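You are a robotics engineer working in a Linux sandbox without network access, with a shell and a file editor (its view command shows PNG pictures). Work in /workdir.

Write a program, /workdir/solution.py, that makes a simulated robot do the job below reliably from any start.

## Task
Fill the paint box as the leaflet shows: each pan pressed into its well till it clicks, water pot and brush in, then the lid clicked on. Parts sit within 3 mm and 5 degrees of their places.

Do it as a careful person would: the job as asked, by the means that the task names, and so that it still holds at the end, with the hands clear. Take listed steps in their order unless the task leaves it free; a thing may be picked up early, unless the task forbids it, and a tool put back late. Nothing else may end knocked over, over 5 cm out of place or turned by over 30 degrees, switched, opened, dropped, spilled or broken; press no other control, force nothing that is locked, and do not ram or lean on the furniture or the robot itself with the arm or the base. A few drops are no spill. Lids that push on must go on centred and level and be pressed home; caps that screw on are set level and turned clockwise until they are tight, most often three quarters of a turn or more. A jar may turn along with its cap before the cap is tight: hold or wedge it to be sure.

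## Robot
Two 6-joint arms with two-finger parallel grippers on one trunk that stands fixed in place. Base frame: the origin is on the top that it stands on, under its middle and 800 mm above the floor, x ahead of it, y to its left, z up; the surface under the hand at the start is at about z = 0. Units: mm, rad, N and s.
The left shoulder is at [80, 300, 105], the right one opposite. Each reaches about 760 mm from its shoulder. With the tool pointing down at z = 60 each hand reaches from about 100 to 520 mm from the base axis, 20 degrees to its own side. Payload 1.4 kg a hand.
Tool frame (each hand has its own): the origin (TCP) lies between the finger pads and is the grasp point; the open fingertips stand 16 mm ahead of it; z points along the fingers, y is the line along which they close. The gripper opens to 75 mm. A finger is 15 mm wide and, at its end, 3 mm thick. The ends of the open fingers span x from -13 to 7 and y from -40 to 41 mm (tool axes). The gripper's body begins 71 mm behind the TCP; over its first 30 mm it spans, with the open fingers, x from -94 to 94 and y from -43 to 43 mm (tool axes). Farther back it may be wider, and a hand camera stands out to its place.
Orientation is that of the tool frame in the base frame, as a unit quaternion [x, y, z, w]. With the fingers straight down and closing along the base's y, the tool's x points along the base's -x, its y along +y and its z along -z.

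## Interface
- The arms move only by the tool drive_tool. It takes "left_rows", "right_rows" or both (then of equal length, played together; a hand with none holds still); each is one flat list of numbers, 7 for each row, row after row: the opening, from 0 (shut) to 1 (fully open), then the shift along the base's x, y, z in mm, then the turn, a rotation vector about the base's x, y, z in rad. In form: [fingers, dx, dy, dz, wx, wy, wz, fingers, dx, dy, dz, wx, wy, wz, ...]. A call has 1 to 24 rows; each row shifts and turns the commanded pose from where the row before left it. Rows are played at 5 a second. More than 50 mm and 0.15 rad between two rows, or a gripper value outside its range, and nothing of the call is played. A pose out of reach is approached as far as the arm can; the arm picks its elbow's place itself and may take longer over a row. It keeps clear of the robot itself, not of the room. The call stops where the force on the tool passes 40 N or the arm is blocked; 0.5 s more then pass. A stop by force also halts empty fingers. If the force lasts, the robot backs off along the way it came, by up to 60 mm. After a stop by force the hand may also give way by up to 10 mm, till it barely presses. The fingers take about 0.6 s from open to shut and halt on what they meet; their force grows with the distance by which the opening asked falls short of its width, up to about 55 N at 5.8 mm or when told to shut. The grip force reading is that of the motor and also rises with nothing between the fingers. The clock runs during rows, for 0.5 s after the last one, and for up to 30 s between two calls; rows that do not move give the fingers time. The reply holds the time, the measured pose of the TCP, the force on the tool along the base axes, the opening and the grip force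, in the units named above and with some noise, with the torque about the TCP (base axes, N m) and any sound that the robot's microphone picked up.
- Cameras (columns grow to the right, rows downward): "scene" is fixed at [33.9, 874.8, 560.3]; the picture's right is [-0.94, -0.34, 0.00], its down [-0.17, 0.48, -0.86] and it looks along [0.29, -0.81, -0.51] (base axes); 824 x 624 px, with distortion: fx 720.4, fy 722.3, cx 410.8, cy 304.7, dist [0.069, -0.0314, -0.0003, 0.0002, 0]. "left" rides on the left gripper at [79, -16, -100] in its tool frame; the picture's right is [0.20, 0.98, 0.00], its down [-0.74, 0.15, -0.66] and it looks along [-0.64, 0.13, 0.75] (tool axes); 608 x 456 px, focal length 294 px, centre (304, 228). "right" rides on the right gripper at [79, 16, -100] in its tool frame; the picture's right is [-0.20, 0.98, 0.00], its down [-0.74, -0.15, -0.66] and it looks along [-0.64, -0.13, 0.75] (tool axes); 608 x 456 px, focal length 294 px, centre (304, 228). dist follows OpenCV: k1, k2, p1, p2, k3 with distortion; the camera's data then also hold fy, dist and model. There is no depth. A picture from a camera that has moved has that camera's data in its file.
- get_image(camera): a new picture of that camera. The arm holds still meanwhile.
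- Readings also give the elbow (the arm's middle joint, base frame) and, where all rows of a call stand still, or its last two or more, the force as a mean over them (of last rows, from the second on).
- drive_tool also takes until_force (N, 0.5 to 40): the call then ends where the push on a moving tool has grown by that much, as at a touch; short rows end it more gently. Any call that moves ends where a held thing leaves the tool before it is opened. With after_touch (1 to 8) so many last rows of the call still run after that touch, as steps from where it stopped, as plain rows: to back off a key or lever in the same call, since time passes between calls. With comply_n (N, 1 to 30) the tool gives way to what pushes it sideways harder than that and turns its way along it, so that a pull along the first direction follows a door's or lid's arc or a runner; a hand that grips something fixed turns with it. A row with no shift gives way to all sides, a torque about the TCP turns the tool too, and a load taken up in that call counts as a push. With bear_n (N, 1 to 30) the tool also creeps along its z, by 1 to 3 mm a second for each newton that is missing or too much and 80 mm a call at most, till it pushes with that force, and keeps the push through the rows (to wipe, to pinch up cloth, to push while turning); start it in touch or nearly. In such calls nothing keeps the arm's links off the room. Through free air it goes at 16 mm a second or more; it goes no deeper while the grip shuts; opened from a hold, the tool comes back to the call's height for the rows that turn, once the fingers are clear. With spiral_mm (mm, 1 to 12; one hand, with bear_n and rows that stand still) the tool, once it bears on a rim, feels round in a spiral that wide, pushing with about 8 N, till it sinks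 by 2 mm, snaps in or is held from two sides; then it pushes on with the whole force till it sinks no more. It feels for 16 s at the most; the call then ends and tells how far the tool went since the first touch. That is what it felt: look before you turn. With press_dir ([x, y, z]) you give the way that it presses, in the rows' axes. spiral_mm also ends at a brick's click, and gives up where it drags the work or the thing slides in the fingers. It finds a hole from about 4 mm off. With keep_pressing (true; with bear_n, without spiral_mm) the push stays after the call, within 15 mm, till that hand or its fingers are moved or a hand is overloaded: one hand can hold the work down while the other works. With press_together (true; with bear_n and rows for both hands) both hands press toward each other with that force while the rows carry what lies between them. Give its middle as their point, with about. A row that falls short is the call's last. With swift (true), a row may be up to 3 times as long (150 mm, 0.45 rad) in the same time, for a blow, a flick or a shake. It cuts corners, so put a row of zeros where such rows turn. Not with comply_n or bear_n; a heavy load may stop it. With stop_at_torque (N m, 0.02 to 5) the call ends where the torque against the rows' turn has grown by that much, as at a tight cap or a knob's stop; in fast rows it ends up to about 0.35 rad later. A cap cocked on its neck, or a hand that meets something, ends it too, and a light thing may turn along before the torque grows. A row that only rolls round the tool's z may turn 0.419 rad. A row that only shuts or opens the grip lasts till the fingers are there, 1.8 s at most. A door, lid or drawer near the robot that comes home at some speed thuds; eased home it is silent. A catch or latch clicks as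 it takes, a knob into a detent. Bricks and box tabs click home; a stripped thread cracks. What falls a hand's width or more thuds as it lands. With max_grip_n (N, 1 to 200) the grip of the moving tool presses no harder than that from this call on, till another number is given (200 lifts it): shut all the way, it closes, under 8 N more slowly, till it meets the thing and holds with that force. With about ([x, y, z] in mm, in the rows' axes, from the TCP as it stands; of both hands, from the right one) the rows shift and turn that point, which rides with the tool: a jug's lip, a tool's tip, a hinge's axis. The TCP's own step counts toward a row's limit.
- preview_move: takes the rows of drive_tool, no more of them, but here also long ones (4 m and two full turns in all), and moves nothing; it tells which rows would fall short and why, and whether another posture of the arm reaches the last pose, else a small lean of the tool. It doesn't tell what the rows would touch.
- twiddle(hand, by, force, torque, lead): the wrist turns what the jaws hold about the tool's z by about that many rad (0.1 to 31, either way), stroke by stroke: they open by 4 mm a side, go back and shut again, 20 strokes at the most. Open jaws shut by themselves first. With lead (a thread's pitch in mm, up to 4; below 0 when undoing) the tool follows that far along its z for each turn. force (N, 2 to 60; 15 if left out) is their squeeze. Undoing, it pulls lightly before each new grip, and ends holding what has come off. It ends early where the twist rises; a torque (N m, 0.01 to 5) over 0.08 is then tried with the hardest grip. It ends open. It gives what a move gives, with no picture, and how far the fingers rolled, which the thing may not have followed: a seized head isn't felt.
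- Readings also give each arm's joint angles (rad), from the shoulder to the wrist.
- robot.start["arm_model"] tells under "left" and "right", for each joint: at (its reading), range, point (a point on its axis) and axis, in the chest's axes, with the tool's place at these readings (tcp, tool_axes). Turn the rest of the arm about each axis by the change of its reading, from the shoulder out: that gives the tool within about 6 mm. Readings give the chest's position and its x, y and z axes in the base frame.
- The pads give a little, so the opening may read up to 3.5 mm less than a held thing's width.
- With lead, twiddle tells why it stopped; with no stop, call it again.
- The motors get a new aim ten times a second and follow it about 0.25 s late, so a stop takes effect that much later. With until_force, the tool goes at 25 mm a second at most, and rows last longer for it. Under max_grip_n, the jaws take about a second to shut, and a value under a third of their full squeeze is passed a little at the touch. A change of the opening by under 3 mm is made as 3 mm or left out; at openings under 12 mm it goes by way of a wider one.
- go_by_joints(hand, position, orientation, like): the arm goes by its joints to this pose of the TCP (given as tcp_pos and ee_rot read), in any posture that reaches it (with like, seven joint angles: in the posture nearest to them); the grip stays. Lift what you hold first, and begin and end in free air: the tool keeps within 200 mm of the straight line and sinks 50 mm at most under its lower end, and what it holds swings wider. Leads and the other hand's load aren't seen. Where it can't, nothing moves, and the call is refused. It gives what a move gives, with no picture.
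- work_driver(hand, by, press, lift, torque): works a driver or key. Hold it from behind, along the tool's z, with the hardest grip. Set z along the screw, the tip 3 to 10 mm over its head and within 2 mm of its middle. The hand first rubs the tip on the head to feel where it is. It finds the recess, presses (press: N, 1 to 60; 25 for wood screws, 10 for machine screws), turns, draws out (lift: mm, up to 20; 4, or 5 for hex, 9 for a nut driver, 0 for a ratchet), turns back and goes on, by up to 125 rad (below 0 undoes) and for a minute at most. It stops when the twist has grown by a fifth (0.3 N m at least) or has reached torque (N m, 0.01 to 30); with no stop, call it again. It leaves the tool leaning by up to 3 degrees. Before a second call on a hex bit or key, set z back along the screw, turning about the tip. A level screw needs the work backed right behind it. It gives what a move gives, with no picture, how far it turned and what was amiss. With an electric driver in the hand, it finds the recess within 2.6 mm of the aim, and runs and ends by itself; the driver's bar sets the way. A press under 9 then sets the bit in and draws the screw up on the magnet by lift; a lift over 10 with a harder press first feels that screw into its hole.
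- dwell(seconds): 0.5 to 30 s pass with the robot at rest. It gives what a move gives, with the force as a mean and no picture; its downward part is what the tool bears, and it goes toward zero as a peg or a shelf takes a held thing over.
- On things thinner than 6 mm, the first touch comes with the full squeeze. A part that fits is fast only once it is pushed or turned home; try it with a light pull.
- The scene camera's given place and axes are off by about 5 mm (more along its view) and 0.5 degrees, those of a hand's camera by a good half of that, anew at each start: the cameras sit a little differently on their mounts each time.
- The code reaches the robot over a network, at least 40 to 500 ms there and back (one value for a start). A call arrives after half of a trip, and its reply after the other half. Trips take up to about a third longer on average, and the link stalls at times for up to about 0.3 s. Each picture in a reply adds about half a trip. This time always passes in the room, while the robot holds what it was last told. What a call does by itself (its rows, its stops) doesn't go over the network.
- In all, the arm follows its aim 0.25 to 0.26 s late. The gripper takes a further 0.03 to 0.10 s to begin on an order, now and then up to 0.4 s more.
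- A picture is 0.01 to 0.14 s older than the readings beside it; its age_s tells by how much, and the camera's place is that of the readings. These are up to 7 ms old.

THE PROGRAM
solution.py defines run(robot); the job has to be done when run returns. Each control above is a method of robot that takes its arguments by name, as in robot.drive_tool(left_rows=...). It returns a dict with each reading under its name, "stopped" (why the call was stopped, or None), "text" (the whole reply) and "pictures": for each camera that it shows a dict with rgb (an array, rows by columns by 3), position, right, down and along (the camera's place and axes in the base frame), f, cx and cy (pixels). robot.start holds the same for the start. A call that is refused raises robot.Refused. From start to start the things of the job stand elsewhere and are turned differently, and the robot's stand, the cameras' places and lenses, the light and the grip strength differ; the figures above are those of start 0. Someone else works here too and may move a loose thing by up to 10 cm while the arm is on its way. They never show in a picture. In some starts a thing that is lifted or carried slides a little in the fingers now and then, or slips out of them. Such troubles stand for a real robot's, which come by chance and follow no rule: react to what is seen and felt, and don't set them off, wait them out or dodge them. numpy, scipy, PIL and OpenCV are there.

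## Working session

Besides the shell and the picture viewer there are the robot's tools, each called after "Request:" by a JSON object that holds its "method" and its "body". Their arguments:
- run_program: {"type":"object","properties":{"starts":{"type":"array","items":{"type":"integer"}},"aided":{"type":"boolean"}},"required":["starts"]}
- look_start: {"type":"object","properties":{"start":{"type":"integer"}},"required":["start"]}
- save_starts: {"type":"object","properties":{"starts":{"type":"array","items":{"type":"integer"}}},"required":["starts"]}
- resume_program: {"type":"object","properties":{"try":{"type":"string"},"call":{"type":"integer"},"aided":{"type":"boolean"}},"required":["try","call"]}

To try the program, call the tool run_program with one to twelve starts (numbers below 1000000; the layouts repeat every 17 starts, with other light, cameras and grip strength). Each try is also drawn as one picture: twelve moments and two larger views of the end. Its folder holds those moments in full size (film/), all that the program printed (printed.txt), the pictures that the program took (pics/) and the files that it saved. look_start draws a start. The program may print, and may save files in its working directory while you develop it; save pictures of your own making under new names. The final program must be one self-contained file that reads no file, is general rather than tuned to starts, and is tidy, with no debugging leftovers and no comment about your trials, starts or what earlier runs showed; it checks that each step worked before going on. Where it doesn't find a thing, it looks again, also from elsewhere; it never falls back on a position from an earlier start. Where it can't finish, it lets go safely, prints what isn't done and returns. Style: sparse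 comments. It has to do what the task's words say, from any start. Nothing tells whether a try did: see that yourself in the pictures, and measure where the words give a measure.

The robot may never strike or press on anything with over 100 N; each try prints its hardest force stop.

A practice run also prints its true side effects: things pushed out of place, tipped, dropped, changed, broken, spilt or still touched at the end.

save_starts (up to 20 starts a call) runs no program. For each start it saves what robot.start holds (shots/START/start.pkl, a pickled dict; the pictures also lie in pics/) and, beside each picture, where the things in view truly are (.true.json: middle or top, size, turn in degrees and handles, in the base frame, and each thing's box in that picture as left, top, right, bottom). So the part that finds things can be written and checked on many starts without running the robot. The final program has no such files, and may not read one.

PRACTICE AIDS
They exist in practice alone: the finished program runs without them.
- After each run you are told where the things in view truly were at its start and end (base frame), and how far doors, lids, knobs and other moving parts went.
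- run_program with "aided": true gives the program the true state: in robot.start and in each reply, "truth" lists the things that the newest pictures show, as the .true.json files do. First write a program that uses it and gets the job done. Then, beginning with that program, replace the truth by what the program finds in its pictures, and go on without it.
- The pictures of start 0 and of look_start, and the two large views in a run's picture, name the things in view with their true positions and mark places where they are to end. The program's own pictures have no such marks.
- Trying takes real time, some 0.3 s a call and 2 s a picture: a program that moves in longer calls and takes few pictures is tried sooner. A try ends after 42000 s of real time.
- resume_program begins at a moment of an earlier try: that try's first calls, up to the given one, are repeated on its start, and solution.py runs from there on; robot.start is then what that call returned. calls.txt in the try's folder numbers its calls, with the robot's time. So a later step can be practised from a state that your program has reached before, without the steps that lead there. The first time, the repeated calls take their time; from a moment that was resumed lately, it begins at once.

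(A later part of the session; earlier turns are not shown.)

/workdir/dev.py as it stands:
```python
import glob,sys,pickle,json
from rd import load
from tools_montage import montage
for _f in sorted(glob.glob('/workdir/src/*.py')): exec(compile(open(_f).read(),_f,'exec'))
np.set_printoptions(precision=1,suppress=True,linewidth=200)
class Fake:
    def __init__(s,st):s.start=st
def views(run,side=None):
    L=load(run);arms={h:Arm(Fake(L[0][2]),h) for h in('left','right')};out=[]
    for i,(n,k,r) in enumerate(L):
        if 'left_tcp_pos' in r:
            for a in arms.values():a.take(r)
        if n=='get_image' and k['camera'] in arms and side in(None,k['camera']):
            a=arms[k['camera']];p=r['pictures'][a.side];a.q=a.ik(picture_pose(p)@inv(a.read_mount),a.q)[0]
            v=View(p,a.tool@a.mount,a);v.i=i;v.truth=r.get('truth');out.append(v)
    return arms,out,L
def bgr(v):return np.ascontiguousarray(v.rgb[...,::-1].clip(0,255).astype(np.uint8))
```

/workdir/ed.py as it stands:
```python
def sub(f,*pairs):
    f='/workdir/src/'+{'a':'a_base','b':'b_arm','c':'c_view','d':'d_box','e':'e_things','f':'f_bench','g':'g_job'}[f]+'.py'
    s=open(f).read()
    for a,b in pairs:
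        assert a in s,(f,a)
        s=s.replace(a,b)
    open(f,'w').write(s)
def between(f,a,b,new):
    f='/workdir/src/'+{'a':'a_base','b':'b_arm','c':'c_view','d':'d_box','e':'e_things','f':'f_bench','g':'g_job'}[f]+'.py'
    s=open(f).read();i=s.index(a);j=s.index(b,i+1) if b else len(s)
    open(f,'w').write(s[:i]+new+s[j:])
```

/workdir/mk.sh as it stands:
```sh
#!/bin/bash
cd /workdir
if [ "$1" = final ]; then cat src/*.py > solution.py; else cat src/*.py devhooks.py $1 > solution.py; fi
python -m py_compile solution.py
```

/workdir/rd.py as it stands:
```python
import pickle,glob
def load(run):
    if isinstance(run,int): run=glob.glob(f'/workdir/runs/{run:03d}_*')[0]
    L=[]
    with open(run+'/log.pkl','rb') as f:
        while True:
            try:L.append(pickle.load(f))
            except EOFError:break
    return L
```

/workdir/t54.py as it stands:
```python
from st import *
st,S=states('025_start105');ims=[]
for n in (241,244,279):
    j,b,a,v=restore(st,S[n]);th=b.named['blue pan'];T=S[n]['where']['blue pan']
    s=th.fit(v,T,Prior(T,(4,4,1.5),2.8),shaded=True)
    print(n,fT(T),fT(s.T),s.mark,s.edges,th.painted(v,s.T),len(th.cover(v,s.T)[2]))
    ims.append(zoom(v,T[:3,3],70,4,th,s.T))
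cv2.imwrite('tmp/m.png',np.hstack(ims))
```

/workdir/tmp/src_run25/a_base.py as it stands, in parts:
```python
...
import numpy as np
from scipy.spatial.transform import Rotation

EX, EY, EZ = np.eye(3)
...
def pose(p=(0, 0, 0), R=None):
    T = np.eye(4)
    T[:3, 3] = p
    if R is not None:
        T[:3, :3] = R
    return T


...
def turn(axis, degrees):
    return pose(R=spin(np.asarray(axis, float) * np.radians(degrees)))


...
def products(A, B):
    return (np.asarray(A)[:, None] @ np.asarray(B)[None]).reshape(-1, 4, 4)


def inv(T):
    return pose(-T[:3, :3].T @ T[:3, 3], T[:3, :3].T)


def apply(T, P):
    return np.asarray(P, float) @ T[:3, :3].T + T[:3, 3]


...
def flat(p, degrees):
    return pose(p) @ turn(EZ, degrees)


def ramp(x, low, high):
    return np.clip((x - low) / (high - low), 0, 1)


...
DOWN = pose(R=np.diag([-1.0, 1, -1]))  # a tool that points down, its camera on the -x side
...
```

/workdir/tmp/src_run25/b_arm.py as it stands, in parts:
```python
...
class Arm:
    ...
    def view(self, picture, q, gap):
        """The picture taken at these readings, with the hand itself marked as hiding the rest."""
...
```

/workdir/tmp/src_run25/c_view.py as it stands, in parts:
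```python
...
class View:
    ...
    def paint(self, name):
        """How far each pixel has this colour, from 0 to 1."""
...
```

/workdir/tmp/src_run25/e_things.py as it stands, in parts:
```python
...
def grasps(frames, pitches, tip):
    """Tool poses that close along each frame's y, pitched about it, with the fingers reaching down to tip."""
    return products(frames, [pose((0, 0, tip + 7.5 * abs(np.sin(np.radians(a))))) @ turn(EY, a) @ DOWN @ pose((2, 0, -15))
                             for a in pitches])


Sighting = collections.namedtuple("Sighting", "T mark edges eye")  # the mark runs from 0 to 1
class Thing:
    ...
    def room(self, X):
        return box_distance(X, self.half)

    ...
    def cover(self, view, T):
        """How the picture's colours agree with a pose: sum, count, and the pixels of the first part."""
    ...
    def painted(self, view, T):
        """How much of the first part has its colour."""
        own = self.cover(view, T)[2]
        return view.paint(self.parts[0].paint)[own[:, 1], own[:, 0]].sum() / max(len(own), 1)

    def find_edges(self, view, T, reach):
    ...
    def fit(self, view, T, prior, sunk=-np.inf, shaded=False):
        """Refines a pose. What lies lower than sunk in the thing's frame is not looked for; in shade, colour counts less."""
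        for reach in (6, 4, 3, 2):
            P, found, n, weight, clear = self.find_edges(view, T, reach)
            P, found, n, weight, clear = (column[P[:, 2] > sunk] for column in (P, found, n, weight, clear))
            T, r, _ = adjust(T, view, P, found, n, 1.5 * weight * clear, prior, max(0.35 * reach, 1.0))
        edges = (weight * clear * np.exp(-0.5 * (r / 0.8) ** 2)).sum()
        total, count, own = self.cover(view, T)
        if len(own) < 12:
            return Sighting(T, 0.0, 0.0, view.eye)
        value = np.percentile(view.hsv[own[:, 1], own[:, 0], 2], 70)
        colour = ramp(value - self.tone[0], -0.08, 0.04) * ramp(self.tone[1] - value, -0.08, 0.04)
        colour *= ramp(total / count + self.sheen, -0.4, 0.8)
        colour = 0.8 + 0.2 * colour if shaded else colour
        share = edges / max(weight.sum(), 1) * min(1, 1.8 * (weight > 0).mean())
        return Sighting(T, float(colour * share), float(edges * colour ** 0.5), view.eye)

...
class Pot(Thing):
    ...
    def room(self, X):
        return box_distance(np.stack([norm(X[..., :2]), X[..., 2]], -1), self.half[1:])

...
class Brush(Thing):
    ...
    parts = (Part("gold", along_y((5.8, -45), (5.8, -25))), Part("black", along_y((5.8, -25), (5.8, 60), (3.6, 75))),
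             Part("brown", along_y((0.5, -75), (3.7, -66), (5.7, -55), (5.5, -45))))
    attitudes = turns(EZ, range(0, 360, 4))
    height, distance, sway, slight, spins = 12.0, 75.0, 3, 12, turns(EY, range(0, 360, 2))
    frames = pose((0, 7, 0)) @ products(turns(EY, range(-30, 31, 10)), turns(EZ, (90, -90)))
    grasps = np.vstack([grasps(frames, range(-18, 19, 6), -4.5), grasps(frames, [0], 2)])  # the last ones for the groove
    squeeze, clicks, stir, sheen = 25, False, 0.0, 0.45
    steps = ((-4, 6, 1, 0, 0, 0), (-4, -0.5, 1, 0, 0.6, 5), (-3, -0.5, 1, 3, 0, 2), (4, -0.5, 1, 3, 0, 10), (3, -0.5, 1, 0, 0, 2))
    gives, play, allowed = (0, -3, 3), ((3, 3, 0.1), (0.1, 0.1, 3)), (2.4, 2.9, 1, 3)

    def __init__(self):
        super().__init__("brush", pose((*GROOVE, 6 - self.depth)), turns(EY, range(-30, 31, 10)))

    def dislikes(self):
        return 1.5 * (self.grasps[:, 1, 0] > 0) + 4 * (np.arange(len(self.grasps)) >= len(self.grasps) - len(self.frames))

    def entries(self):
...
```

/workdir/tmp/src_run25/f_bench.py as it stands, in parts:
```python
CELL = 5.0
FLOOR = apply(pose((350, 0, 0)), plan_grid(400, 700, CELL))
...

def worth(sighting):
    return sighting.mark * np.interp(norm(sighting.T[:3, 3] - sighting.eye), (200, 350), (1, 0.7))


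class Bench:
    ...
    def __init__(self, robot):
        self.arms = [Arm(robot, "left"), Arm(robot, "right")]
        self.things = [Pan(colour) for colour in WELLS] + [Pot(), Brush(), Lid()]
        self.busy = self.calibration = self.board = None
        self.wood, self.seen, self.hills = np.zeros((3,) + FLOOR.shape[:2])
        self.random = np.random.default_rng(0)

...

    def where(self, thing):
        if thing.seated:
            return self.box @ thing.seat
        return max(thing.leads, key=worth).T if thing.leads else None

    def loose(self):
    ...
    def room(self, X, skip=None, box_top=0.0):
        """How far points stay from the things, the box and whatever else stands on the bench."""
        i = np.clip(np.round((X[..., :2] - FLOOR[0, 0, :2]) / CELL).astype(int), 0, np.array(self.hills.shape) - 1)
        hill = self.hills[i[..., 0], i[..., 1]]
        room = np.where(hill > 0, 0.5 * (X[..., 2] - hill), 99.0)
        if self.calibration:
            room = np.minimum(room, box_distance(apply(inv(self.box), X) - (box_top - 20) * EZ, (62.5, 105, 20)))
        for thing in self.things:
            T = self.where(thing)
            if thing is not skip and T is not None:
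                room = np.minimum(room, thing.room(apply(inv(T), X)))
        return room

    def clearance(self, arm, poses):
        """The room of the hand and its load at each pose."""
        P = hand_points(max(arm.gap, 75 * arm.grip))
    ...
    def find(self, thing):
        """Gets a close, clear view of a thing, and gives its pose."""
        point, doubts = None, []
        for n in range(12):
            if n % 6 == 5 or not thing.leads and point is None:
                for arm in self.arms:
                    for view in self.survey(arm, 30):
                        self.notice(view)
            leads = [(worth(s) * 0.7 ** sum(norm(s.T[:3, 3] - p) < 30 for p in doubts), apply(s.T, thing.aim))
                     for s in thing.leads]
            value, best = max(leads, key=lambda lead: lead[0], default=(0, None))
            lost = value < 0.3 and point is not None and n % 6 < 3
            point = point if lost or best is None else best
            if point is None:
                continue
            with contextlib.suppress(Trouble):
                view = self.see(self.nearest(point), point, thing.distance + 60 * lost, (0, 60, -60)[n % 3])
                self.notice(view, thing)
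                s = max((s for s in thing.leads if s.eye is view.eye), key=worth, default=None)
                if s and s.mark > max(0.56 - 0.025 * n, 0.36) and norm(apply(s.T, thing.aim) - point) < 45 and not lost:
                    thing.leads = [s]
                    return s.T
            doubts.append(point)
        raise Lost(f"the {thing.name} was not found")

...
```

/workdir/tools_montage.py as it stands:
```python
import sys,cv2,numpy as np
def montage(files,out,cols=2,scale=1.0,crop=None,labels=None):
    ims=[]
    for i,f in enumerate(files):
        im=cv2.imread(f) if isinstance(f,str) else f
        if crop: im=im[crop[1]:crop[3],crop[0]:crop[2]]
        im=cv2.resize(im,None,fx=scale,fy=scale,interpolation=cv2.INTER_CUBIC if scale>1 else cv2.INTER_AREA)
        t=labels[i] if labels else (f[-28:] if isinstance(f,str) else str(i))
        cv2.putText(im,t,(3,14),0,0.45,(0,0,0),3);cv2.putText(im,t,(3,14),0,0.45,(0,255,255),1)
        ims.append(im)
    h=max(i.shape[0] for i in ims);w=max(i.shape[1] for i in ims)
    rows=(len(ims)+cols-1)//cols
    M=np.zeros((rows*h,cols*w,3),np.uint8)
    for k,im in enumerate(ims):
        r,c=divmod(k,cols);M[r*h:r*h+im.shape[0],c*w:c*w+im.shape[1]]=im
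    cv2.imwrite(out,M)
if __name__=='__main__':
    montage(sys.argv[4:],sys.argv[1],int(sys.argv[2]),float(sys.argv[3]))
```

```bash
cd /workdir && cat > t58.py <<'E'
from st import *
from scipy import ndimage
ims=[]
for run,n in (('024_start115',45),('024_start115',344),('025_start111',83)):
    M=pickle.load(open(glob.glob('runs/'+run+'*')[0]+'/maps.pkl','rb'))[n]
    covered=np.where(M['seen']>0.01,1-2*M['wood']/np.maximum(M['seen'],.01),0)
    a=cv2.applyColorMap(((covered+1)*127).astype(np.uint8),cv2.COLORMAP_BONE);h=cv2.applyColorMap(M['hills'].clip(0,255).astype(np.uint8),cv2.COLORMAP_JET)
    row=[]
    for im in (a,h):
        im=cv2.resize(im,None,fx=2,fy=2,interpolation=cv2.INTER_NEAREST)
        px=lambda p:(int((p[1]+700)/2.5+1),int((p[0]+50)/2.5+1))
        for name,L in M['leads'].items():
            for s in L:cv2.circle(im,px(s[0][:3,3]),3,(0,255,0) if s[1]>.45 else (255,0,255),-1)
        t=M['truth']['paint box leaflet'];c=apply(flat(t['centre'],t['yaw']),[(-210,-96,0),(210,-96,0),(210,96,0),(-210,96,0)])
        cv2.polylines(im,[np.array([px(p) for p in c])],True,(0,0,255),1)
        row.append(im[::-1,::-1])
    ims.append(np.hstack(row))
    print(run,n,{k:[(s[0][:2,3].round(),round(s[1],2)) for s in L] for k,L in M['leads'].items() if L})
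cv2.imwrite('tmp/m.png',np.vstack(ims))
E
python t58.py | sed 's/array//g' | cut -c1-900
```

```text
024_start115 45 {'yellow pan': [(([293., 314.]), 0.82)], 'orange pan': [(([ 295., -288.]), 0.34), (([175., 296.]), 0.7)], 'red pan': [(([353., 217.]), 0.89)], 'pink pan': [(([303., 196.]), 0.94)], 'purple pan': [(([189., 212.]), 0.64), (([191., 212.]), 0.89)], 'blue pan': [(([306., 137.]), 0.74)], 'green pan': [(([479., 279.]), 0.49), (([451., 275.]), 0.76)], 'brown pan': [(([363., 281.]), 0.88)], 'water pot': [(([249., 143.]), 0.76)], 'brush': [(([371.,  -7.]), 0.84), (([371.,  -6.]), 0.83)], 'lid': [(([ 271., -287.]), 0.8)]}
024_start115 344 {'brown pan': [(([360., 281.]), 0.3), (([578., 225.]), 0.35)], 'water pot': [(([240., 139.]), 0.8)], 'brush': [(([365.,  -2.]), 0.48)], 'lid': [(([276.,  79.]), 0.22), (([ 271., -287.]), 0.8)]}
025_start111 83 {'orange pan': [(([581., 363.]), 0.25)], 'red pan': [(([303., 315.]), 0.37), (([305., 325.]), 0.8)], 'pink pan': [(([271., 213.]), 0.97)], 'purple pan': [(([150.,  93.]), 0.76)], 'blue pan': [(([430., 166.]), 0.73)], 'green pan': [(([425., 222.]), 0.82)], 'brown pan': [(([ 309., -229.]), 0.3), (([371., -90.]), 0.28), (([368., 338.]), 0.52), (([ 396., -100.]), 0.28), (([385., -92.]), 0.32), (([370., 350.]), 0.7), (([507., 428.]), 0.27), (([518., 404.]), 0.22)], 'water pot': [(([223., 111.]), 0.6)], 'brush': [(([364., -34.]), 0.63), (([373., -39.]), 0.83)], 'lid': [(([ 293., -234.]), 0.64), (([ 454., -431.]), 0.27), (([ 489., -225.]), 0.28), (([ 293., -235.]), 0.59)]}
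```

View /workdir/tmp/m.png

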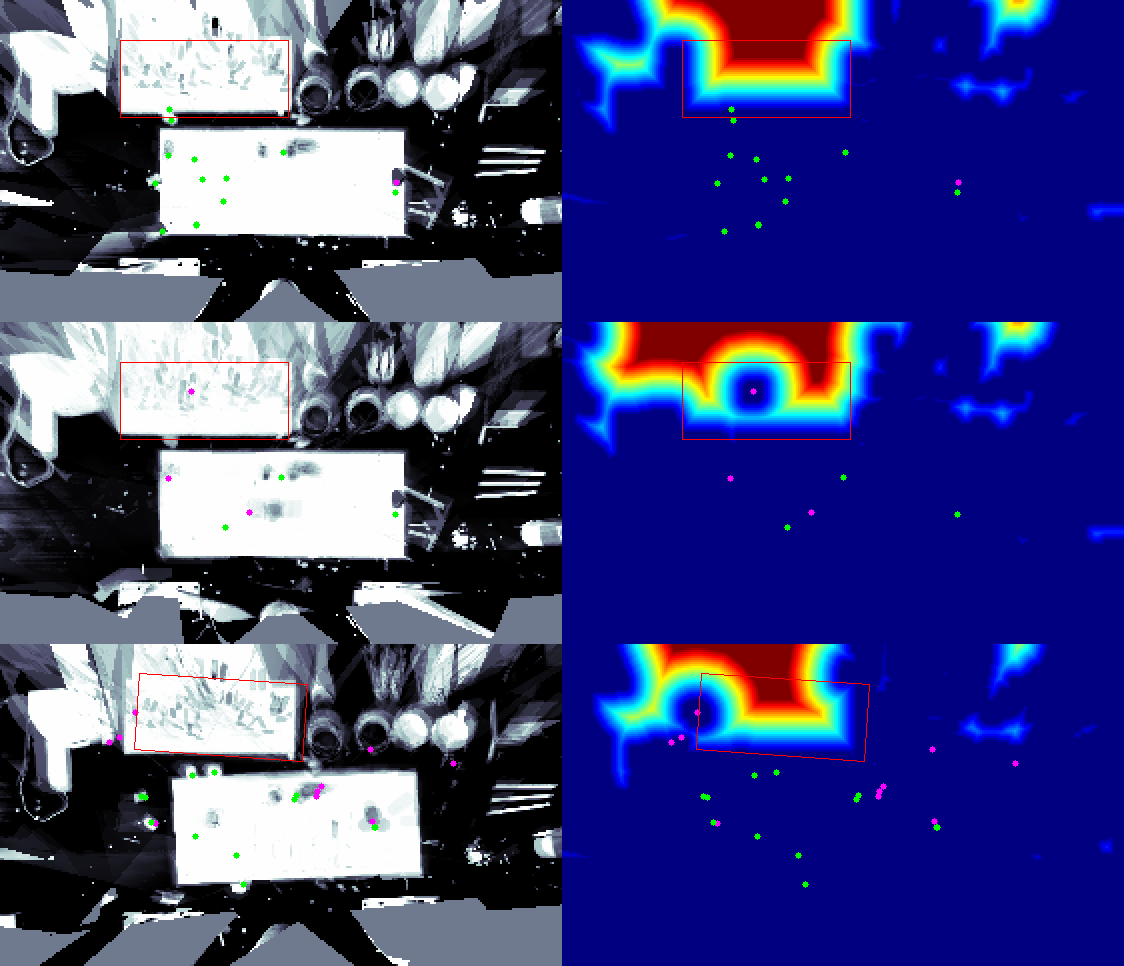

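```bash
cd /workdir && python - <<'E'
from ed import *
sub('a',("from scipy.spatial.transform import Rotation","from scipy.ndimage import distance_transform_edt\nfrom scipy.spatial.transform import Rotation"))
sub('f',
('''def worth(sighting):''','''def map_value(image, X):
    i = np.clip(np.round((X[..., :2] - FLOOR[0, 0, :2]) / CELL).astype(int), 0, np.array(image.shape) - 1)
    return image[i[..., 0], i[..., 1]]


def depths(taken):
    """How far each place of the map lies within a patch; a patch's sides count as steeper than its front."""
    taken = cv2.morphologyEx(taken.astype(np.uint8), cv2.MORPH_OPEN, np.ones((3, 3)))
    taken = cv2.morphologyEx(taken, cv2.MORPH_CLOSE, np.ones((5, 5)))
    return distance_transform_edt(taken, (CELL, 2.5 * CELL)) * (FLOOR[..., 0] > 140)


def worth(sighting):'''),
("self.wood, self.seen, self.hills = np.zeros((3,) + FLOOR.shape[:2])","self.wood, self.seen, self.depths, self.hills = np.zeros((4,) + FLOOR.shape[:2])"),
('''    def where(self, thing):
        if thing.seated:
            return self.box @ thing.seat
        return max(thing.leads, key=worth).T if thing.leads else None
''','''    def leads(self, thing):
        """A thing's sightings, the best first, less those deep in something else, such as its picture on the leaflet."""
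        real = [s for s in thing.leads if map_value(self.depths, s.T[:3, 3]) < thing.half[0] + 30]
        return sorted(real, key=worth, reverse=True)

    def where(self, thing):
        return self.box @ thing.seat if thing.seated else next((s.T for s in self.leads(thing)), None)
'''),
('''        i = np.clip(np.round((X[..., :2] - FLOOR[0, 0, :2]) / CELL).astype(int), 0, np.array(self.hills.shape) - 1)
        hill = self.hills[i[..., 0], i[..., 1]]
''','''        hill = map_value(self.hills, X)
'''),
('''        for thing in self.things:
            T = self.where(thing)
            if T is not None:
                taken &= thing.room(apply(inv(T), FLOOR + T[2, 3] * EZ)) > 12
        taken = cv2.morphologyEx(taken.astype(np.uint8), cv2.MORPH_OPEN, np.ones((3, 3)))
        taken = cv2.morphologyEx(taken, cv2.MORPH_CLOSE, np.ones((5, 5)))
        self.hills = np.clip(1.9 * CELL * (cv2.distanceTransform(taken, cv2.DIST_L2, 5) - 1), 0, 260) * (FLOOR[..., 0] > 140)
''','''        self.depths = depths(taken)
        for thing in self.things:
            for s in self.leads(thing)[:1]:
                if s.mark > 0.35:
                    taken &= thing.room(apply(inv(s.T), FLOOR + s.T[2, 3] * EZ)) > 12
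        self.hills = np.clip(1.9 * (depths(taken) - CELL), 0, 260)
'''),
("if n % 6 == 5 or not thing.leads and point is None:","if n % 6 == 5 or not self.leads(thing) and point is None:"),
("                     for s in thing.leads]\n            value","                     for s in self.leads(thing)]\n            value"),
("s = max((s for s in thing.leads if s.eye is view.eye), key=worth, default=None)","s = next((s for s in self.leads(thing) if s.eye is view.eye), None)"),
)
sub('e',
("(2.4, 2.9, 1, 3)","(2.4, 1.8, 1, 3)"),
('''    return products(frames, [pose((0, 0, tip + 7.5 * abs(np.sin(np.radians(a))))) @ turn(EY, a) @ DOWN @ pose((2, 0, -15))
                             for a in pitches])''','''    heights = tip * np.interp(np.abs(pitches), (60, 132), (1, -0.5)) + 7.5 * abs(np.sin(np.radians(pitches)))
    return products(frames, [pose(z * EZ) @ turn(EY, a) @ DOWN @ pose((2, 0, -15)) for a, z in zip(pitches, heights)])'''),
)
E
sed -n 1,40p t42.py; cat t23.py | head -30
```

```text
from dev import *
import time
rng=np.random.default_rng(int(sys.argv[1]))
for k,c in ((1,(285,50)),(8,(285,-150)),(2,(235,0))):
  st=pickle.load(open(f'shots/{k}/start.pkl','rb'))
  cases=[('green pan','board',turn(EY,180)),('green pan','board',turn(EX,90)),('green pan','box',turn(EY,90)),('green pan','box',turn(EY,180)),('green pan','pans',np.eye(4)),('green pan','pans',turn(EY,90)),('green pan','well',np.eye(4)),('green pan','box',turn(EX,25)),
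    ('water pot','board',turn(EY,90)),('water pot','pans',turn(EY,90)),('water pot','pans',np.eye(4)),('brush','pans',np.eye(4)),('brush','board',np.eye(4)),('lid','lidbox',turn(EX,8))]
  out=[]
  for name,where,R in cases[int(sys.argv[1])::2]:
    b=Bench(Fake(st));b.calibration=Calibration(b.arms,flat((*c,28),0));b.board=flat((c[0]+50,c[1],0),0)
    for th in b.things:
        if th.name==name:break
        th.seated=True
    p,z={'board':((c[0]+60,c[1]+170),9),'box':((c[0]-10,c[1]-70),28),'pans':((c[0]+15,c[1]+40),38),'well':((c[0]-16.4,c[1]-34),23),'lidbox':((c[0]+20,c[1]-30),30)}[where]
    T=flat((*p,0),90 if where=='well' else rng.uniform(0,360))@R;T=raised(T,z-th.bottom(T));th.leads=[Sighting(T,1,1,T[:3,3])]
    o=f'{name[:3]}/{where}/l{lean(T):.0f}:';t0=time.time()
    for _ in range(6):
        T=b.where(th)
        try:arm,g,seat,rel=Planner(b,th).plan(T)
        except Trouble as e:o+=' FAIL';break
        o+=f' {arm.side[0]}'
        if seat is not None:o+=' ok';break
        o+=f'>l{lean(rel):.0f}'
        up=rel[2,:3];i=abs(up).argmax();w=np.cross(rel[:3,i]*np.sign(up[i]),EZ);R=pose(rel[:3,3],spin(unit(w)*np.arcsin(min(norm(w),1)))@rel[:3,:3])
        if name=='brush':R=rel
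        th.leads=[Sighting(raised(R,9-th.bottom(R)),1,1,R[:3,3])]
    out.append(o+f' {time.time()-t0:.0f}s')
  print(k,' | '.join(out),flush=True)
from dev import *
import time
NAMES={'water pot':'little','brush':'short','lid':'paint box lid'}
for k in map(int,sys.argv[1:]):
    st=pickle.load(open(f'shots/{k}/start.pkl','rb'));tr={}
    for f in glob.glob(f'shots/{k}/**/*.true.json',recursive=True):
        j=json.load(open(f));j=j['things'] if isinstance(j,dict) else j
        for t in j:tr[t['name']]=t
    b=Bench(Fake(st));get=lambda th:[t for n,t in tr.items() if n.startswith(NAMES.get(th.name,th.name.split()[0]))][0]
    c=get(b.things[9])['centre'];b.calibration=Calibration(b.arms,flat((c[0]-125,c[1],28),0));b.board=flat((c[0]-75,c[1],0),0)
    for th in b.things:
        t=get(th);T=flat(t['centre'],t['yaw']+(90 if th.name=='lid' else 0))
        if th.name=='lid':T=raised(T,-10)
        if th.name=='brush':T=flat(t['centre'],0)
        elif t['tilt']>80:T=T@turn(EY,90)
        th.leads=[Sighting(T,1,1,T[:3,3])]
    out=[];t0=time.time()
    for th in b.things:
        o=th.name[:3]
        for _ in range(4):
            T=b.where(th)
            try:arm,g,seat,rel=Planner(b,th).plan(T)
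            except Trouble as e:o+=' FAIL';break
            o+=f' {arm.side[0]}{th.width(g):.0f}/{180-lean(th.grasps[g]):.0f}'
            if seat is not None:break
            o+=f'>({rel[0,3]:.0f},{rel[1,3]:.0f},l{lean(rel):.0f})'
            R=flat(rel[:3,3],heading(rel)) if lean(rel)<40 else rel
            th.leads=[Sighting(raised(R,9-th.bottom(R)),1,1,R[:3,3])]
        th.seated=True;out.append(o)
    print(k,c[:2],' | '.join(out),f'{time.time()-t0:.0f}s',flush=True)
```

```bash
cd /workdir && python - <<'E'
from ed import *
sub('e',
('''    heights = tip * np.interp(np.abs(pitches), (60, 132), (1, -0.5)) + 7.5 * abs(np.sin(np.radians(pitches)))
''','''    heights = (tip + 7.5 * abs(np.sin(np.radians(pitches)))) * np.interp(np.abs(pitches), (60, 132), (1, -0.5))
'''),
('''        """How much of the first part has its colour."""
        own = self.cover(view, T)[2]
        return view.paint(self.parts[0].paint)[own[:, 1], own[:, 0]].sum() / max(len(own), 1)
''','''        """How much of the first part has its colour; where that is turned away, how much of the rest has its own."""
        total, count, own = self.cover(view, T)
        if len(own) <= 0.1 * count:
            return (total + count) / max(2 * count, 1)
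        return view.paint(self.parts[0].paint)[own[:, 1], own[:, 0]].mean()
'''),
('''        if len(own) < 12:
            return Sighting(T, 0.0, 0.0, view.eye)
        value = np.percentile(view.hsv[own[:, 1], own[:, 0], 2], 70)
        colour = ramp(value - self.tone[0], -0.08, 0.04) * ramp(self.tone[1] - value, -0.08, 0.04)
        colour *= ramp(total / count + self.sheen, -0.4, 0.8)
        colour = 0.8 + 0.2 * colour if shaded else colour
''','''        if (count if shaded else len(own)) < 12:
            return Sighting(T, 0.0, 0.0, view.eye)
        colour = ramp(total / count + self.sheen, -0.4, 0.8)
        if len(own):
            value = np.percentile(view.hsv[own[:, 1], own[:, 0], 2], 70)
            colour *= ramp(value - self.tone[0], -0.08, 0.04) * ramp(self.tone[1] - value, -0.08, 0.04)
        colour = 0.8 + 0.2 * colour if shaded else colour
'''))
E
cat dev.py | head -12; (python t42.py 0 > tmp/o0.txt & python t42.py 1 > tmp/o1.txt; wait); cat tmp/o0.txt tmp/o1.txt; python t54.py
```

```text
import glob,sys,pickle,json
from rd import load
from tools_montage import montage
for _f in sorted(glob.glob('/workdir/src/*.py')): exec(compile(open(_f).read(),_f,'exec'))
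np.set_printoptions(precision=1,suppress=True,linewidth=200)
class Fake:
    def __init__(s,st):s.start=st
def views(run,side=None):
    L=load(run);arms={h:Arm(Fake(L[0][2]),h) for h in('left','right')};out=[]
    for i,(n,k,r) in enumerate(L):
        if 'left_tcp_pos' in r:
            for a in arms.values():a.take(r)
1 gre/board/l180: l>l106 r>l30 r ok 6s | gre/box/l90: l>l30 l ok 0s | gre/pans/l0: l ok 0s | gre/well/l0: l ok 0s | wat/board/l90: l>l90 r>l16 r ok 15s | wat/pans/l0: l ok 0s | bru/board/l0: l ok 0s
8 gre/board/l180: l>l106 l>l30 r ok 6s | gre/box/l90: r>l16 r ok 0s | gre/pans/l0: r ok 0s | gre/well/l0: r ok 0s | wat/board/l90: r>l30 r ok 1s | wat/pans/l0: r ok 0s | bru/board/l0: r ok 1s
2 gre/board/l180: l>l106 l>l30 l ok 6s | gre/box/l90: r>l90 r>l30 r ok 6s | gre/pans/l0: l ok 0s | gre/well/l0: l ok 0s | wat/board/l90: l>l16 l ok 1s | wat/pans/l0: r ok 0s | bru/board/l0: l>l0 l ok 1s
1 gre/board/l90: l>l16 l ok 0s | gre/box/l180: r>l106 r>l30 r ok 6s | gre/pans/l90: l>l16 l ok 0s | gre/box/l25: r>l0 r ok 1s | wat/pans/l90: l>l16 r ok 1s | bru/pans/l0: l ok 1s | lid/lidbox/l8: l ok 0s
8 gre/board/l90: l>l16 r ok 0s | gre/box/l180: r>l106 l>l16 r ok 6s | gre/pans/l90: r>l90 l>l30 r ok 6s | gre/box/l25: r>l0 r ok 1s | wat/pans/l90: r>l16 r ok 1s | bru/pans/l0: r>l0 r ok 1s | lid/lidbox/l8: r ok 0s
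2 gre/board/l90: l>l30 l ok 0s | gre/box/l180: r>l106 r>l30 r ok 6s | gre/pans/l90: l>l16 l ok 0s | gre/box/l25: r>l0 r ok 1s | wat/pans/l90: l>l16 l ok 1s | bru/pans/l0: l ok 0s | lid/lidbox/l8: l ok 0s
241 [423.  236.6  18.2] h-180 l179.8 [420.2 234.5  17.7] h-179 l177.7 0.633670652956108 32.000367974283456 0.8535468 390
244 [420.  234.5  17.7] h-180 l179.7 [419.8 237.7  17.6] h-179 l179.5 0.9804627678364488 33.82596549035748 0.9790598533983705 0
279 [421.  236.6  17.5] h-180 l178.7 [420.5 238.1  17.2] h-178 l178.9 0.9817523012581343 34.3613305440347 0.9842142224513536 0
```

```bash
cd /workdir && ./mk.sh
```

```text
(no output)
```

Request:
{"method": "run_program", "body": {"starts": [115,111,109,103,145,105], "aided": true}}

```text
start 115: the program ran to its end; ended at 1026 s after 504 calls; force stops 0; side effects: none; picture: runs/026_start115/film.png
truly, at the start (base frame, mm): little water pot middle [236.0, 138.0, 23.0], turned 89.0 degrees; short mop brush middle [360.0, 0.0, 23.0], turned 54.0 degrees; yellow paint pan middle [283.0, 312.0, 13.0], turned -165.0 degrees; orange paint pan middle [165.0, 293.0, 17.0], turned -54.0 degrees; red paint pan middle [342.0, 216.0, 17.0], turned -11.0 degrees; pink paint pan middle [293.0, 194.0, 17.0], turned -44.0 degrees; purple paint pan middle [181.0, 209.0, 17.0], turned 135.0 degrees; blue paint pan middle [295.0, 137.0, 17.0], turned -6.0 degrees; green paint pan middle [440.0, 276.0, 11.0], turned 156.0 degrees; brown paint pan middle [351.0, 279.0, 17.0], turned 82.0 degrees; paint box lid middle [263.0, -281.0, 37.0], turned 65.0 degrees; paint dish middle [510.0, -295.0, 11.0], turned 90.0 degrees; paint dish middle [500.0, -200.0, 11.0], turned 90.0 degrees; paint dish middle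 [500.0, -390.0, 11.0], turned 90.0 degrees; paint box leaflet middle [555.0, 190.0, 133.0], turned -90.0 degrees; gesso tub middle [610.0, -360.0, 30.0], turned -90.0 degrees
truly, at the end (base frame, mm): little water pot middle [250.0, -75.0, 36.0], turned -83.0 degrees; short mop brush middle [189.0, -1.0, 29.0], turned 0.0 degrees; yellow paint pan middle [269.0, 81.0, 30.0], turned -89.0 degrees; orange paint pan middle [269.0, 43.0, 30.0], turned -89.0 degrees; red paint pan middle [269.0, 5.0, 30.0], turned -90.0 degrees; pink paint pan middle [269.0, -33.0, 30.0], turned -90.0 degrees; purple paint pan middle [220.0, 81.0, 30.0], turned -90.0 degrees; blue paint pan middle [220.0, 43.0, 30.0], turned -89.0 degrees; green paint pan middle [220.0, 5.0, 30.0], turned 91.0 degrees; brown paint pan middle [220.0, -33.0, 30.0], turned -90.0 degrees; paint box lid middle [236.0, 1.0, 50.0], turned 90.0 degrees; blunt pencil middle [314.0, -540.0, 3.0], turned 95.0 degrees; blunt pencil middle [342.0, -550.0, 3.0], turned 91.0 degrees; blunt pencil middle [370.0, -560.0, 3.0], turned 87.0 degrees; rinsing jar middle [220.0, -620.0, 50.0], turned 90.0 degrees; sharpener button middle [498.0, -540.0, 119.0], slid to -0.0 (shut 0.0, open 4.0)
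truly, parts that move: hair dryer switch turns from -12 (shut) to 12 (open) degrees: -12 at the start, -12 to -12 on the way, -12 at the end; sharpener button slides from 0 (shut) to 4 (open) mm: -0 at the start, -0 to -0 on the way, -0 at the end; shavings tray slides from 0 (shut) to 55 (open) mm: 0 at the start, 0 to 0 on the way, 0 at the end
The paint box is filled and shut.

start 111: the program ran to its end; ended at 1065 s after 514 calls; force stops 0; side effects: none; picture: runs/026_start111/film.png
truly, at the start (base frame, mm): little water pot middle [220.0, 103.0, 23.0], turned -90.0 degrees; short mop brush middle [360.0, -50.0, 23.0], turned 56.0 degrees; yellow paint pan middle [310.0, 149.0, 17.0], turned -103.0 degrees; orange paint pan middle [134.0, 253.0, 11.0], turned -14.0 degrees; red paint pan middle [309.0, 307.0, 8.0], turned 142.0 degrees; pink paint pan middle [273.0, 202.0, 17.0], turned 47.0 degrees; purple paint pan middle [146.0, 88.0, 14.0], turned 76.0 degrees; blue paint pan middle [426.0, 145.0, 12.0], turned -6.0 degrees; green paint pan middle [424.0, 201.0, 14.0], turned 94.0 degrees; brown paint pan middle [376.0, 329.0, 8.0], turned 9.0 degrees; paint box lid middle [281.0, -242.0, 37.0], turned 174.0 degrees; paint dish middle [500.0, -250.0, 11.0], turned 90.0 degrees; paint dish middle [510.0, -345.0, 11.0], turned 90.0 degrees; paint dish middle [500.0, -440.0, 11.0], turned 90.0 degrees; paint box leaflet middle [569.0, 150.0, 133.0], turned -94.0 degrees; dish of linseed oil middle [490.0, -130.0, 11.0], turned 90.0 degrees
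truly, at the end (base frame, mm): little water pot middle [249.0, -126.0, 36.0], turned 35.0 degrees; short mop brush middle [188.0, -49.0, 28.0], turned -4.0 degrees; yellow paint pan middle [268.0, 30.0, 30.0], turned 89.0 degrees; orange paint pan middle [268.0, -8.0, 30.0], turned 91.0 degrees; red paint pan middle [268.0, -46.0, 30.0], turned 91.0 degrees; purple paint pan middle [219.0, 30.0, 30.0], turned -90.0 degrees; blue paint pan middle [219.0, -8.0, 30.0], turned -90.0 degrees; green paint pan middle [219.0, -46.0, 30.0], turned -90.0 degrees; paint box lid middle [235.0, -50.0, 50.0], turned -90.0 degrees; blunt pencil middle [314.0, -590.0, 3.0], turned 95.0 degrees; hair dryer switch middle [468.0, 512.0, 51.0], turned to -12.0 degrees (shut -12.0, open 12.0); blunt pencil middle [342.0, -600.0, 3.0], turned 91.0 degrees; blunt pencil middle [370.0, -610.0, 3.0], turned 87.0 degrees; rinsing jar middle [220.0, -670.0, 50.0], turned 90.0 degrees; hair dryer middle [483.0, 468.0, 36.0], turned -90.0 degrees; paint dish middle [500.0, -440.0, 11.0], turned 90.0 degrees
truly, parts that move: hair dryer switch turns from -12 (shut) to 12 (open) degrees: -12 at the start, -12 to -12 on the way, -12 at the end; sharpener button slides from 0 (shut) to 4 (open) mm: -0 at the start, -0 to -0 on the way, -0 at the end
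orange pan: no way to take it was found
orange pan: the left hand was stopped: out of reach
The paint box is filled and shut.

start 109: the program ran to its end; ended at 801 s after 368 calls; force stops 0; side effects: none; picture: runs/026_start109/film.png
truly, at the start (base frame, mm): little water pot middle [219.0, 105.0, 23.0], turned 89.0 degrees; short mop brush middle [410.0, -50.0, 23.0], turned 59.0 degrees; yellow paint pan middle [471.0, 265.0, 8.0], turned -120.0 degrees; orange paint pan middle [274.0, 112.0, 17.0], turned 140.0 degrees; red paint pan middle [386.0, 159.0, 17.0], turned -114.0 degrees; pink paint pan middle [326.0, 104.0, 17.0], turned 36.0 degrees; purple paint pan middle [209.0, 207.0, 17.0], turned 33.0 degrees; blue paint pan middle [374.0, 214.0, 17.0], turned 1.0 degrees; green paint pan middle [348.0, 317.0, 8.0], turned -29.0 degrees; brown paint pan middle [420.0, 103.0, 17.0], turned -90.0 degrees; paint box lid middle [369.0, -307.0, 37.0], turned -28.0 degrees; paint dish middle [550.0, -250.0, 11.0], turned 90.0 degrees; paint dish middle [560.0, -345.0, 11.0], turned 90.0 degrees; paint dish middle [550.0, -440.0, 11.0], turned 90.0 degrees; dish of linseed oil middle [540.0, -130.0, 11.0], turned 90.0 degrees; paint box leaflet middle [608.0, 150.0, 133.0], turned -89.0 degrees
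truly, at the end (base frame, mm): little water pot middle [299.0, -125.0, 36.0], turned -97.0 degrees; short mop brush middle [239.0, -49.0, 28.0], turned -4.0 degrees; yellow paint pan middle [319.0, 31.0, 30.0], turned 90.0 degrees; orange paint pan middle [319.0, -7.0, 30.0], turned 90.0 degrees; red paint pan middle [319.0, -45.0, 30.0], turned -90.0 degrees; pink paint pan middle [319.0, -83.0, 30.0], turned -90.0 degrees; purple paint pan middle [270.0, 31.0, 30.0], turned -89.0 degrees; blue paint pan middle [270.0, -7.0, 30.0], turned -89.0 degrees; green paint pan middle [270.0, -45.0, 30.0], turned -89.0 degrees; paint box lid middle [286.0, -49.0, 50.0], turned 90.0 degrees; blunt pencil middle [364.0, -590.0, 3.0], turned 95.0 degrees; blunt pencil middle [392.0, -600.0, 3.0], turned 91.0 degrees; rinsing jar middle [270.0, -670.0, 50.0], turned 90.0 degrees; hair dryer switch middle [518.0, 512.0, 51.0], turned to -12.0 degrees (shut -12.0, open 12.0); blunt pencil middle [420.0, -610.0, 3.0], turned 87.0 degrees; paint dish middle [550.0, -440.0, 11.0], turned 90.0 degrees
truly, parts that move: hair dryer switch turns from -12 (shut) to 12 (open) degrees: -12 at the start, -12 to -12 on the way, -12 at the end; sharpener button slides from 0 (shut) to 4 (open) mm: -0 at the start, -0 to -0 on the way, -0 at the end; staple gun lever turns from 0 (shut) to 22 (open) degrees: -0 at the start, -0 to -0 on the way, -0 at the end
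The paint box is filled and shut.

start 103: the program ran to its end; ended at 938 s after 447 calls; force stops 0; side effects: none; picture: runs/026_start103/film.png
truly, at the start (base frame, mm): little water pot middle [240.0, 220.0, 23.0], turned 118.0 degrees; short mop brush middle [410.0, -50.0, 23.0], turned 55.0 degrees; yellow paint pan middle [380.0, 155.0, 17.0], turned 16.0 degrees; orange paint pan middle [207.0, 162.0, 17.0], turned -57.0 degrees; red paint pan middle [378.0, 289.0, 8.0], turned 39.0 degrees; pink paint pan middle [336.0, 154.0, 17.0], turned -7.0 degrees; purple paint pan middle [270.0, 159.0, 17.0], turned -90.0 degrees; blue paint pan middle [437.0, 255.0, 16.0], turned -157.0 degrees; green paint pan middle [423.0, 349.0, 8.0], turned -144.0 degrees; brown paint pan middle [469.0, 156.0, 16.0], turned 45.0 degrees; paint box lid middle [324.0, -327.0, 37.0], turned -166.0 degrees; paint dish middle [550.0, -250.0, 11.0], turned 90.0 degrees; paint dish middle [560.0, -345.0, 11.0], turned 90.0 degrees; paint dish middle [550.0, -440.0, 11.0], turned 90.0 degrees; dish of linseed oil middle [540.0, -130.0, 11.0], turned 90.0 degrees; paint box leaflet middle [620.0, 155.0, 133.0], turned -92.0 degrees
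truly, at the end (base frame, mm): little water pot middle [299.0, -125.0, 36.0], turned -24.0 degrees; short mop brush middle [239.0, -49.0, 28.0], turned -4.0 degrees; yellow paint pan middle [319.0, 31.0, 30.0], turned -90.0 degrees; orange paint pan middle [319.0, -7.0, 30.0], turned -90.0 degrees; red paint pan middle [319.0, -45.0, 30.0], turned -90.0 degrees; pink paint pan middle [319.0, -83.0, 30.0], turned 90.0 degrees; purple paint pan middle [270.0, 31.0, 30.0], turned -90.0 degrees; blue paint pan middle [270.0, -7.0, 30.0], turned 90.0 degrees; green paint pan middle [270.0, -45.0, 30.0], turned 91.0 degrees; brown paint pan middle [270.0, -83.0, 30.0], turned 91.0 degrees; paint box lid middle [286.0, -49.0, 50.0], turned -90.0 degrees; blunt pencil middle [364.0, -590.0, 3.0], turned 95.0 degrees; blunt pencil middle [392.0, -600.0, 3.0], turned 91.0 degrees; rinsing jar middle [270.0, -670.0, 50.0], turned 90.0 degrees; blunt pencil middle [420.0, -610.0, 3.0], turned 87.0 degrees; hair dryer switch middle [518.0, 512.0, 51.0], turned to -12.0 degrees (shut -12.0, open 12.0)
truly, parts that move: hair dryer switch turns from -12 (shut) to 12 (open) degrees: -12 at the start, -12 to -12 on the way, -12 at the end; sharpener button slides from 0 (shut) to 4 (open) mm: -0 at the start, -0 to -0 on the way, -0 at the end; staple gun lever turns from 0 (shut) to 22 (open) degrees: -0 at the start, -0 to -0 on the way, -0 at the end
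The paint box is filled and shut.

start 145: the program ran to its end; ended at 1028 s after 514 calls; force stops 0; side effects: none; picture: runs/026_start145/film.png
truly, at the start (base frame, mm): little water pot middle [220.0, 103.0, 23.0], turned -90.0 degrees; short mop brush middle [360.0, -50.0, 23.0], turned 56.0 degrees; yellow paint pan middle [310.0, 149.0, 17.0], turned -103.0 degrees; orange paint pan middle [134.0, 253.0, 11.0], turned -14.0 degrees; red paint pan middle [309.0, 307.0, 8.0], turned 142.0 degrees; pink paint pan middle [273.0, 202.0, 17.0], turned 47.0 degrees; purple paint pan middle [146.0, 88.0, 14.0], turned 76.0 degrees; blue paint pan middle [426.0, 145.0, 12.0], turned -6.0 degrees; green paint pan middle [424.0, 201.0, 14.0], turned 94.0 degrees; brown paint pan middle [376.0, 329.0, 8.0], turned 9.0 degrees; paint box lid middle [281.0, -242.0, 37.0], turned 174.0 degrees; paint dish middle [500.0, -250.0, 11.0], turned 90.0 degrees; paint dish middle [510.0, -345.0, 11.0], turned 90.0 degrees; paint dish middle [500.0, -440.0, 11.0], turned 90.0 degrees; paint box leaflet middle [569.0, 150.0, 133.0], turned -94.0 degrees; dish of linseed oil middle [490.0, -130.0, 11.0], turned 90.0 degrees
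truly, at the end (base frame, mm): little water pot middle [249.0, -125.0, 36.0], turned 56.0 degrees; short mop brush middle [188.0, -49.0, 28.0], turned -4.0 degrees; yellow paint pan middle [267.0, 31.0, 30.0], turned -90.0 degrees; orange paint pan middle [268.0, -7.0, 30.0], turned 91.0 degrees; red paint pan middle [268.0, -45.0, 30.0], turned 91.0 degrees; pink paint pan middle [268.0, -83.0, 30.0], turned 91.0 degrees; purple paint pan middle [218.0, 30.0, 30.0], turned 90.0 degrees; blue paint pan middle [219.0, -7.0, 30.0], turned -90.0 degrees; green paint pan middle [219.0, -46.0, 30.0], turned -89.0 degrees; brown paint pan middle [219.0, -84.0, 30.0], turned 91.0 degrees; paint box lid middle [235.0, -49.0, 50.0], turned -90.0 degrees; blunt pencil middle [314.0, -590.0, 3.0], turned 95.0 degrees; hair dryer switch middle [468.0, 512.0, 51.0], turned to -12.0 degrees (shut -12.0, open 12.0); blunt pencil middle [342.0, -600.0, 3.0], turned 91.0 degrees; blunt pencil middle [370.0, -610.0, 3.0], turned 87.0 degrees; rinsing jar middle [220.0, -670.0, 50.0], turned 90.0 degrees
truly, parts that move: hair dryer switch turns from -12 (shut) to 12 (open) degrees: -12 at the start, -12 to -12 on the way, -12 at the end; sharpener button slides from 0 (shut) to 4 (open) mm: -0 at the start, -0 to -0 on the way, -0 at the end; shavings tray slides from 0 (shut) to 55 (open) mm: 0 at the start, 0 to 0 on the way, 0 at the end; staple gun lever turns from 0 (shut) to 22 (open) degrees: -0 at the start, -0 to -0 on the way, -0 at the end
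brown pan: it does not go in
The paint box is filled and shut.

start 105: the program ran to its end; ended at 782 s after 368 calls; force stops 0; side effects: none; picture: runs/026_start105/film.png
truly, at the start (base frame, mm): little water pot middle [247.0, 276.0, 23.0], turned -124.0 degrees; short mop brush middle [410.0, 100.0, 23.0], turned 61.0 degrees; yellow paint pan middle [378.0, 378.0, 17.0], turned 176.0 degrees; orange paint pan middle [229.0, 395.0, 17.0], turned -75.0 degrees; red paint pan middle [453.0, 465.0, 8.0], turned 107.0 degrees; pink paint pan middle [430.0, 314.0, 17.0], turned -165.0 degrees; purple paint pan middle [301.0, 388.0, 17.0], turned 34.0 degrees; blue paint pan middle [337.0, 492.0, 8.0], turned 43.0 degrees; green paint pan middle [371.0, 320.0, 17.0], turned -58.0 degrees; brown paint pan middle [341.0, 264.0, 17.0], turned -51.0 degrees; paint box lid middle [375.0, -196.0, 37.0], turned -103.0 degrees; paint dish middle [550.0, -290.0, 11.0], turned 90.0 degrees; blunt pencil middle [364.0, -440.0, 3.0], turned 95.0 degrees; blunt pencil middle [392.0, -450.0, 3.0], turned 91.0 degrees; sharpener button middle [548.0, -440.0, 119.0], slid to -0.0 (shut 0.0, open 4.0); blunt pencil middle [420.0, -460.0, 3.0], turned 87.0 degrees
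truly, at the end (base frame, mm): little water pot middle [299.0, 26.0, 36.0], turned 92.0 degrees; short mop brush middle [238.0, 102.0, 28.0], turned -180.0 degrees; yellow paint pan middle [318.0, 181.0, 30.0], turned -89.0 degrees; orange paint pan middle [318.0, 143.0, 30.0], turned 90.0 degrees; red paint pan middle [318.0, 105.0, 30.0], turned -90.0 degrees; pink paint pan middle [318.0, 67.0, 30.0], turned 90.0 degrees; purple paint pan middle [269.0, 181.0, 30.0], turned 91.0 degrees; blue paint pan middle [269.0, 143.0, 30.0], turned -90.0 degrees; green paint pan middle [269.0, 105.0, 30.0], turned 89.0 degrees; brown paint pan middle [269.0, 67.0, 30.0], turned -90.0 degrees; paint box lid middle [285.0, 101.0, 50.0], turned -90.0 degrees; rinsing jar middle [270.0, -520.0, 50.0], turned 90.0 degrees; blunt pencil middle [364.0, -440.0, 3.0], turned 95.0 degrees; blunt pencil middle [392.0, -450.0, 3.0], turned 91.0 degrees; blunt pencil middle [420.0, -460.0, 3.0], turned 87.0 degrees; paint bottle middle [370.0, -660.0, 49.0], turned -90.0 degrees
truly, parts that move: sharpener button slides from 0 (shut) to 4 (open) mm: -0 at the start, -0 to -0 on the way, -0 at the end; hair dryer switch turns from -12 (shut) to 12 (open) degrees: -12 at the start, -12 to -12 on the way, -12 at the end
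The paint box is filled and shut.
```

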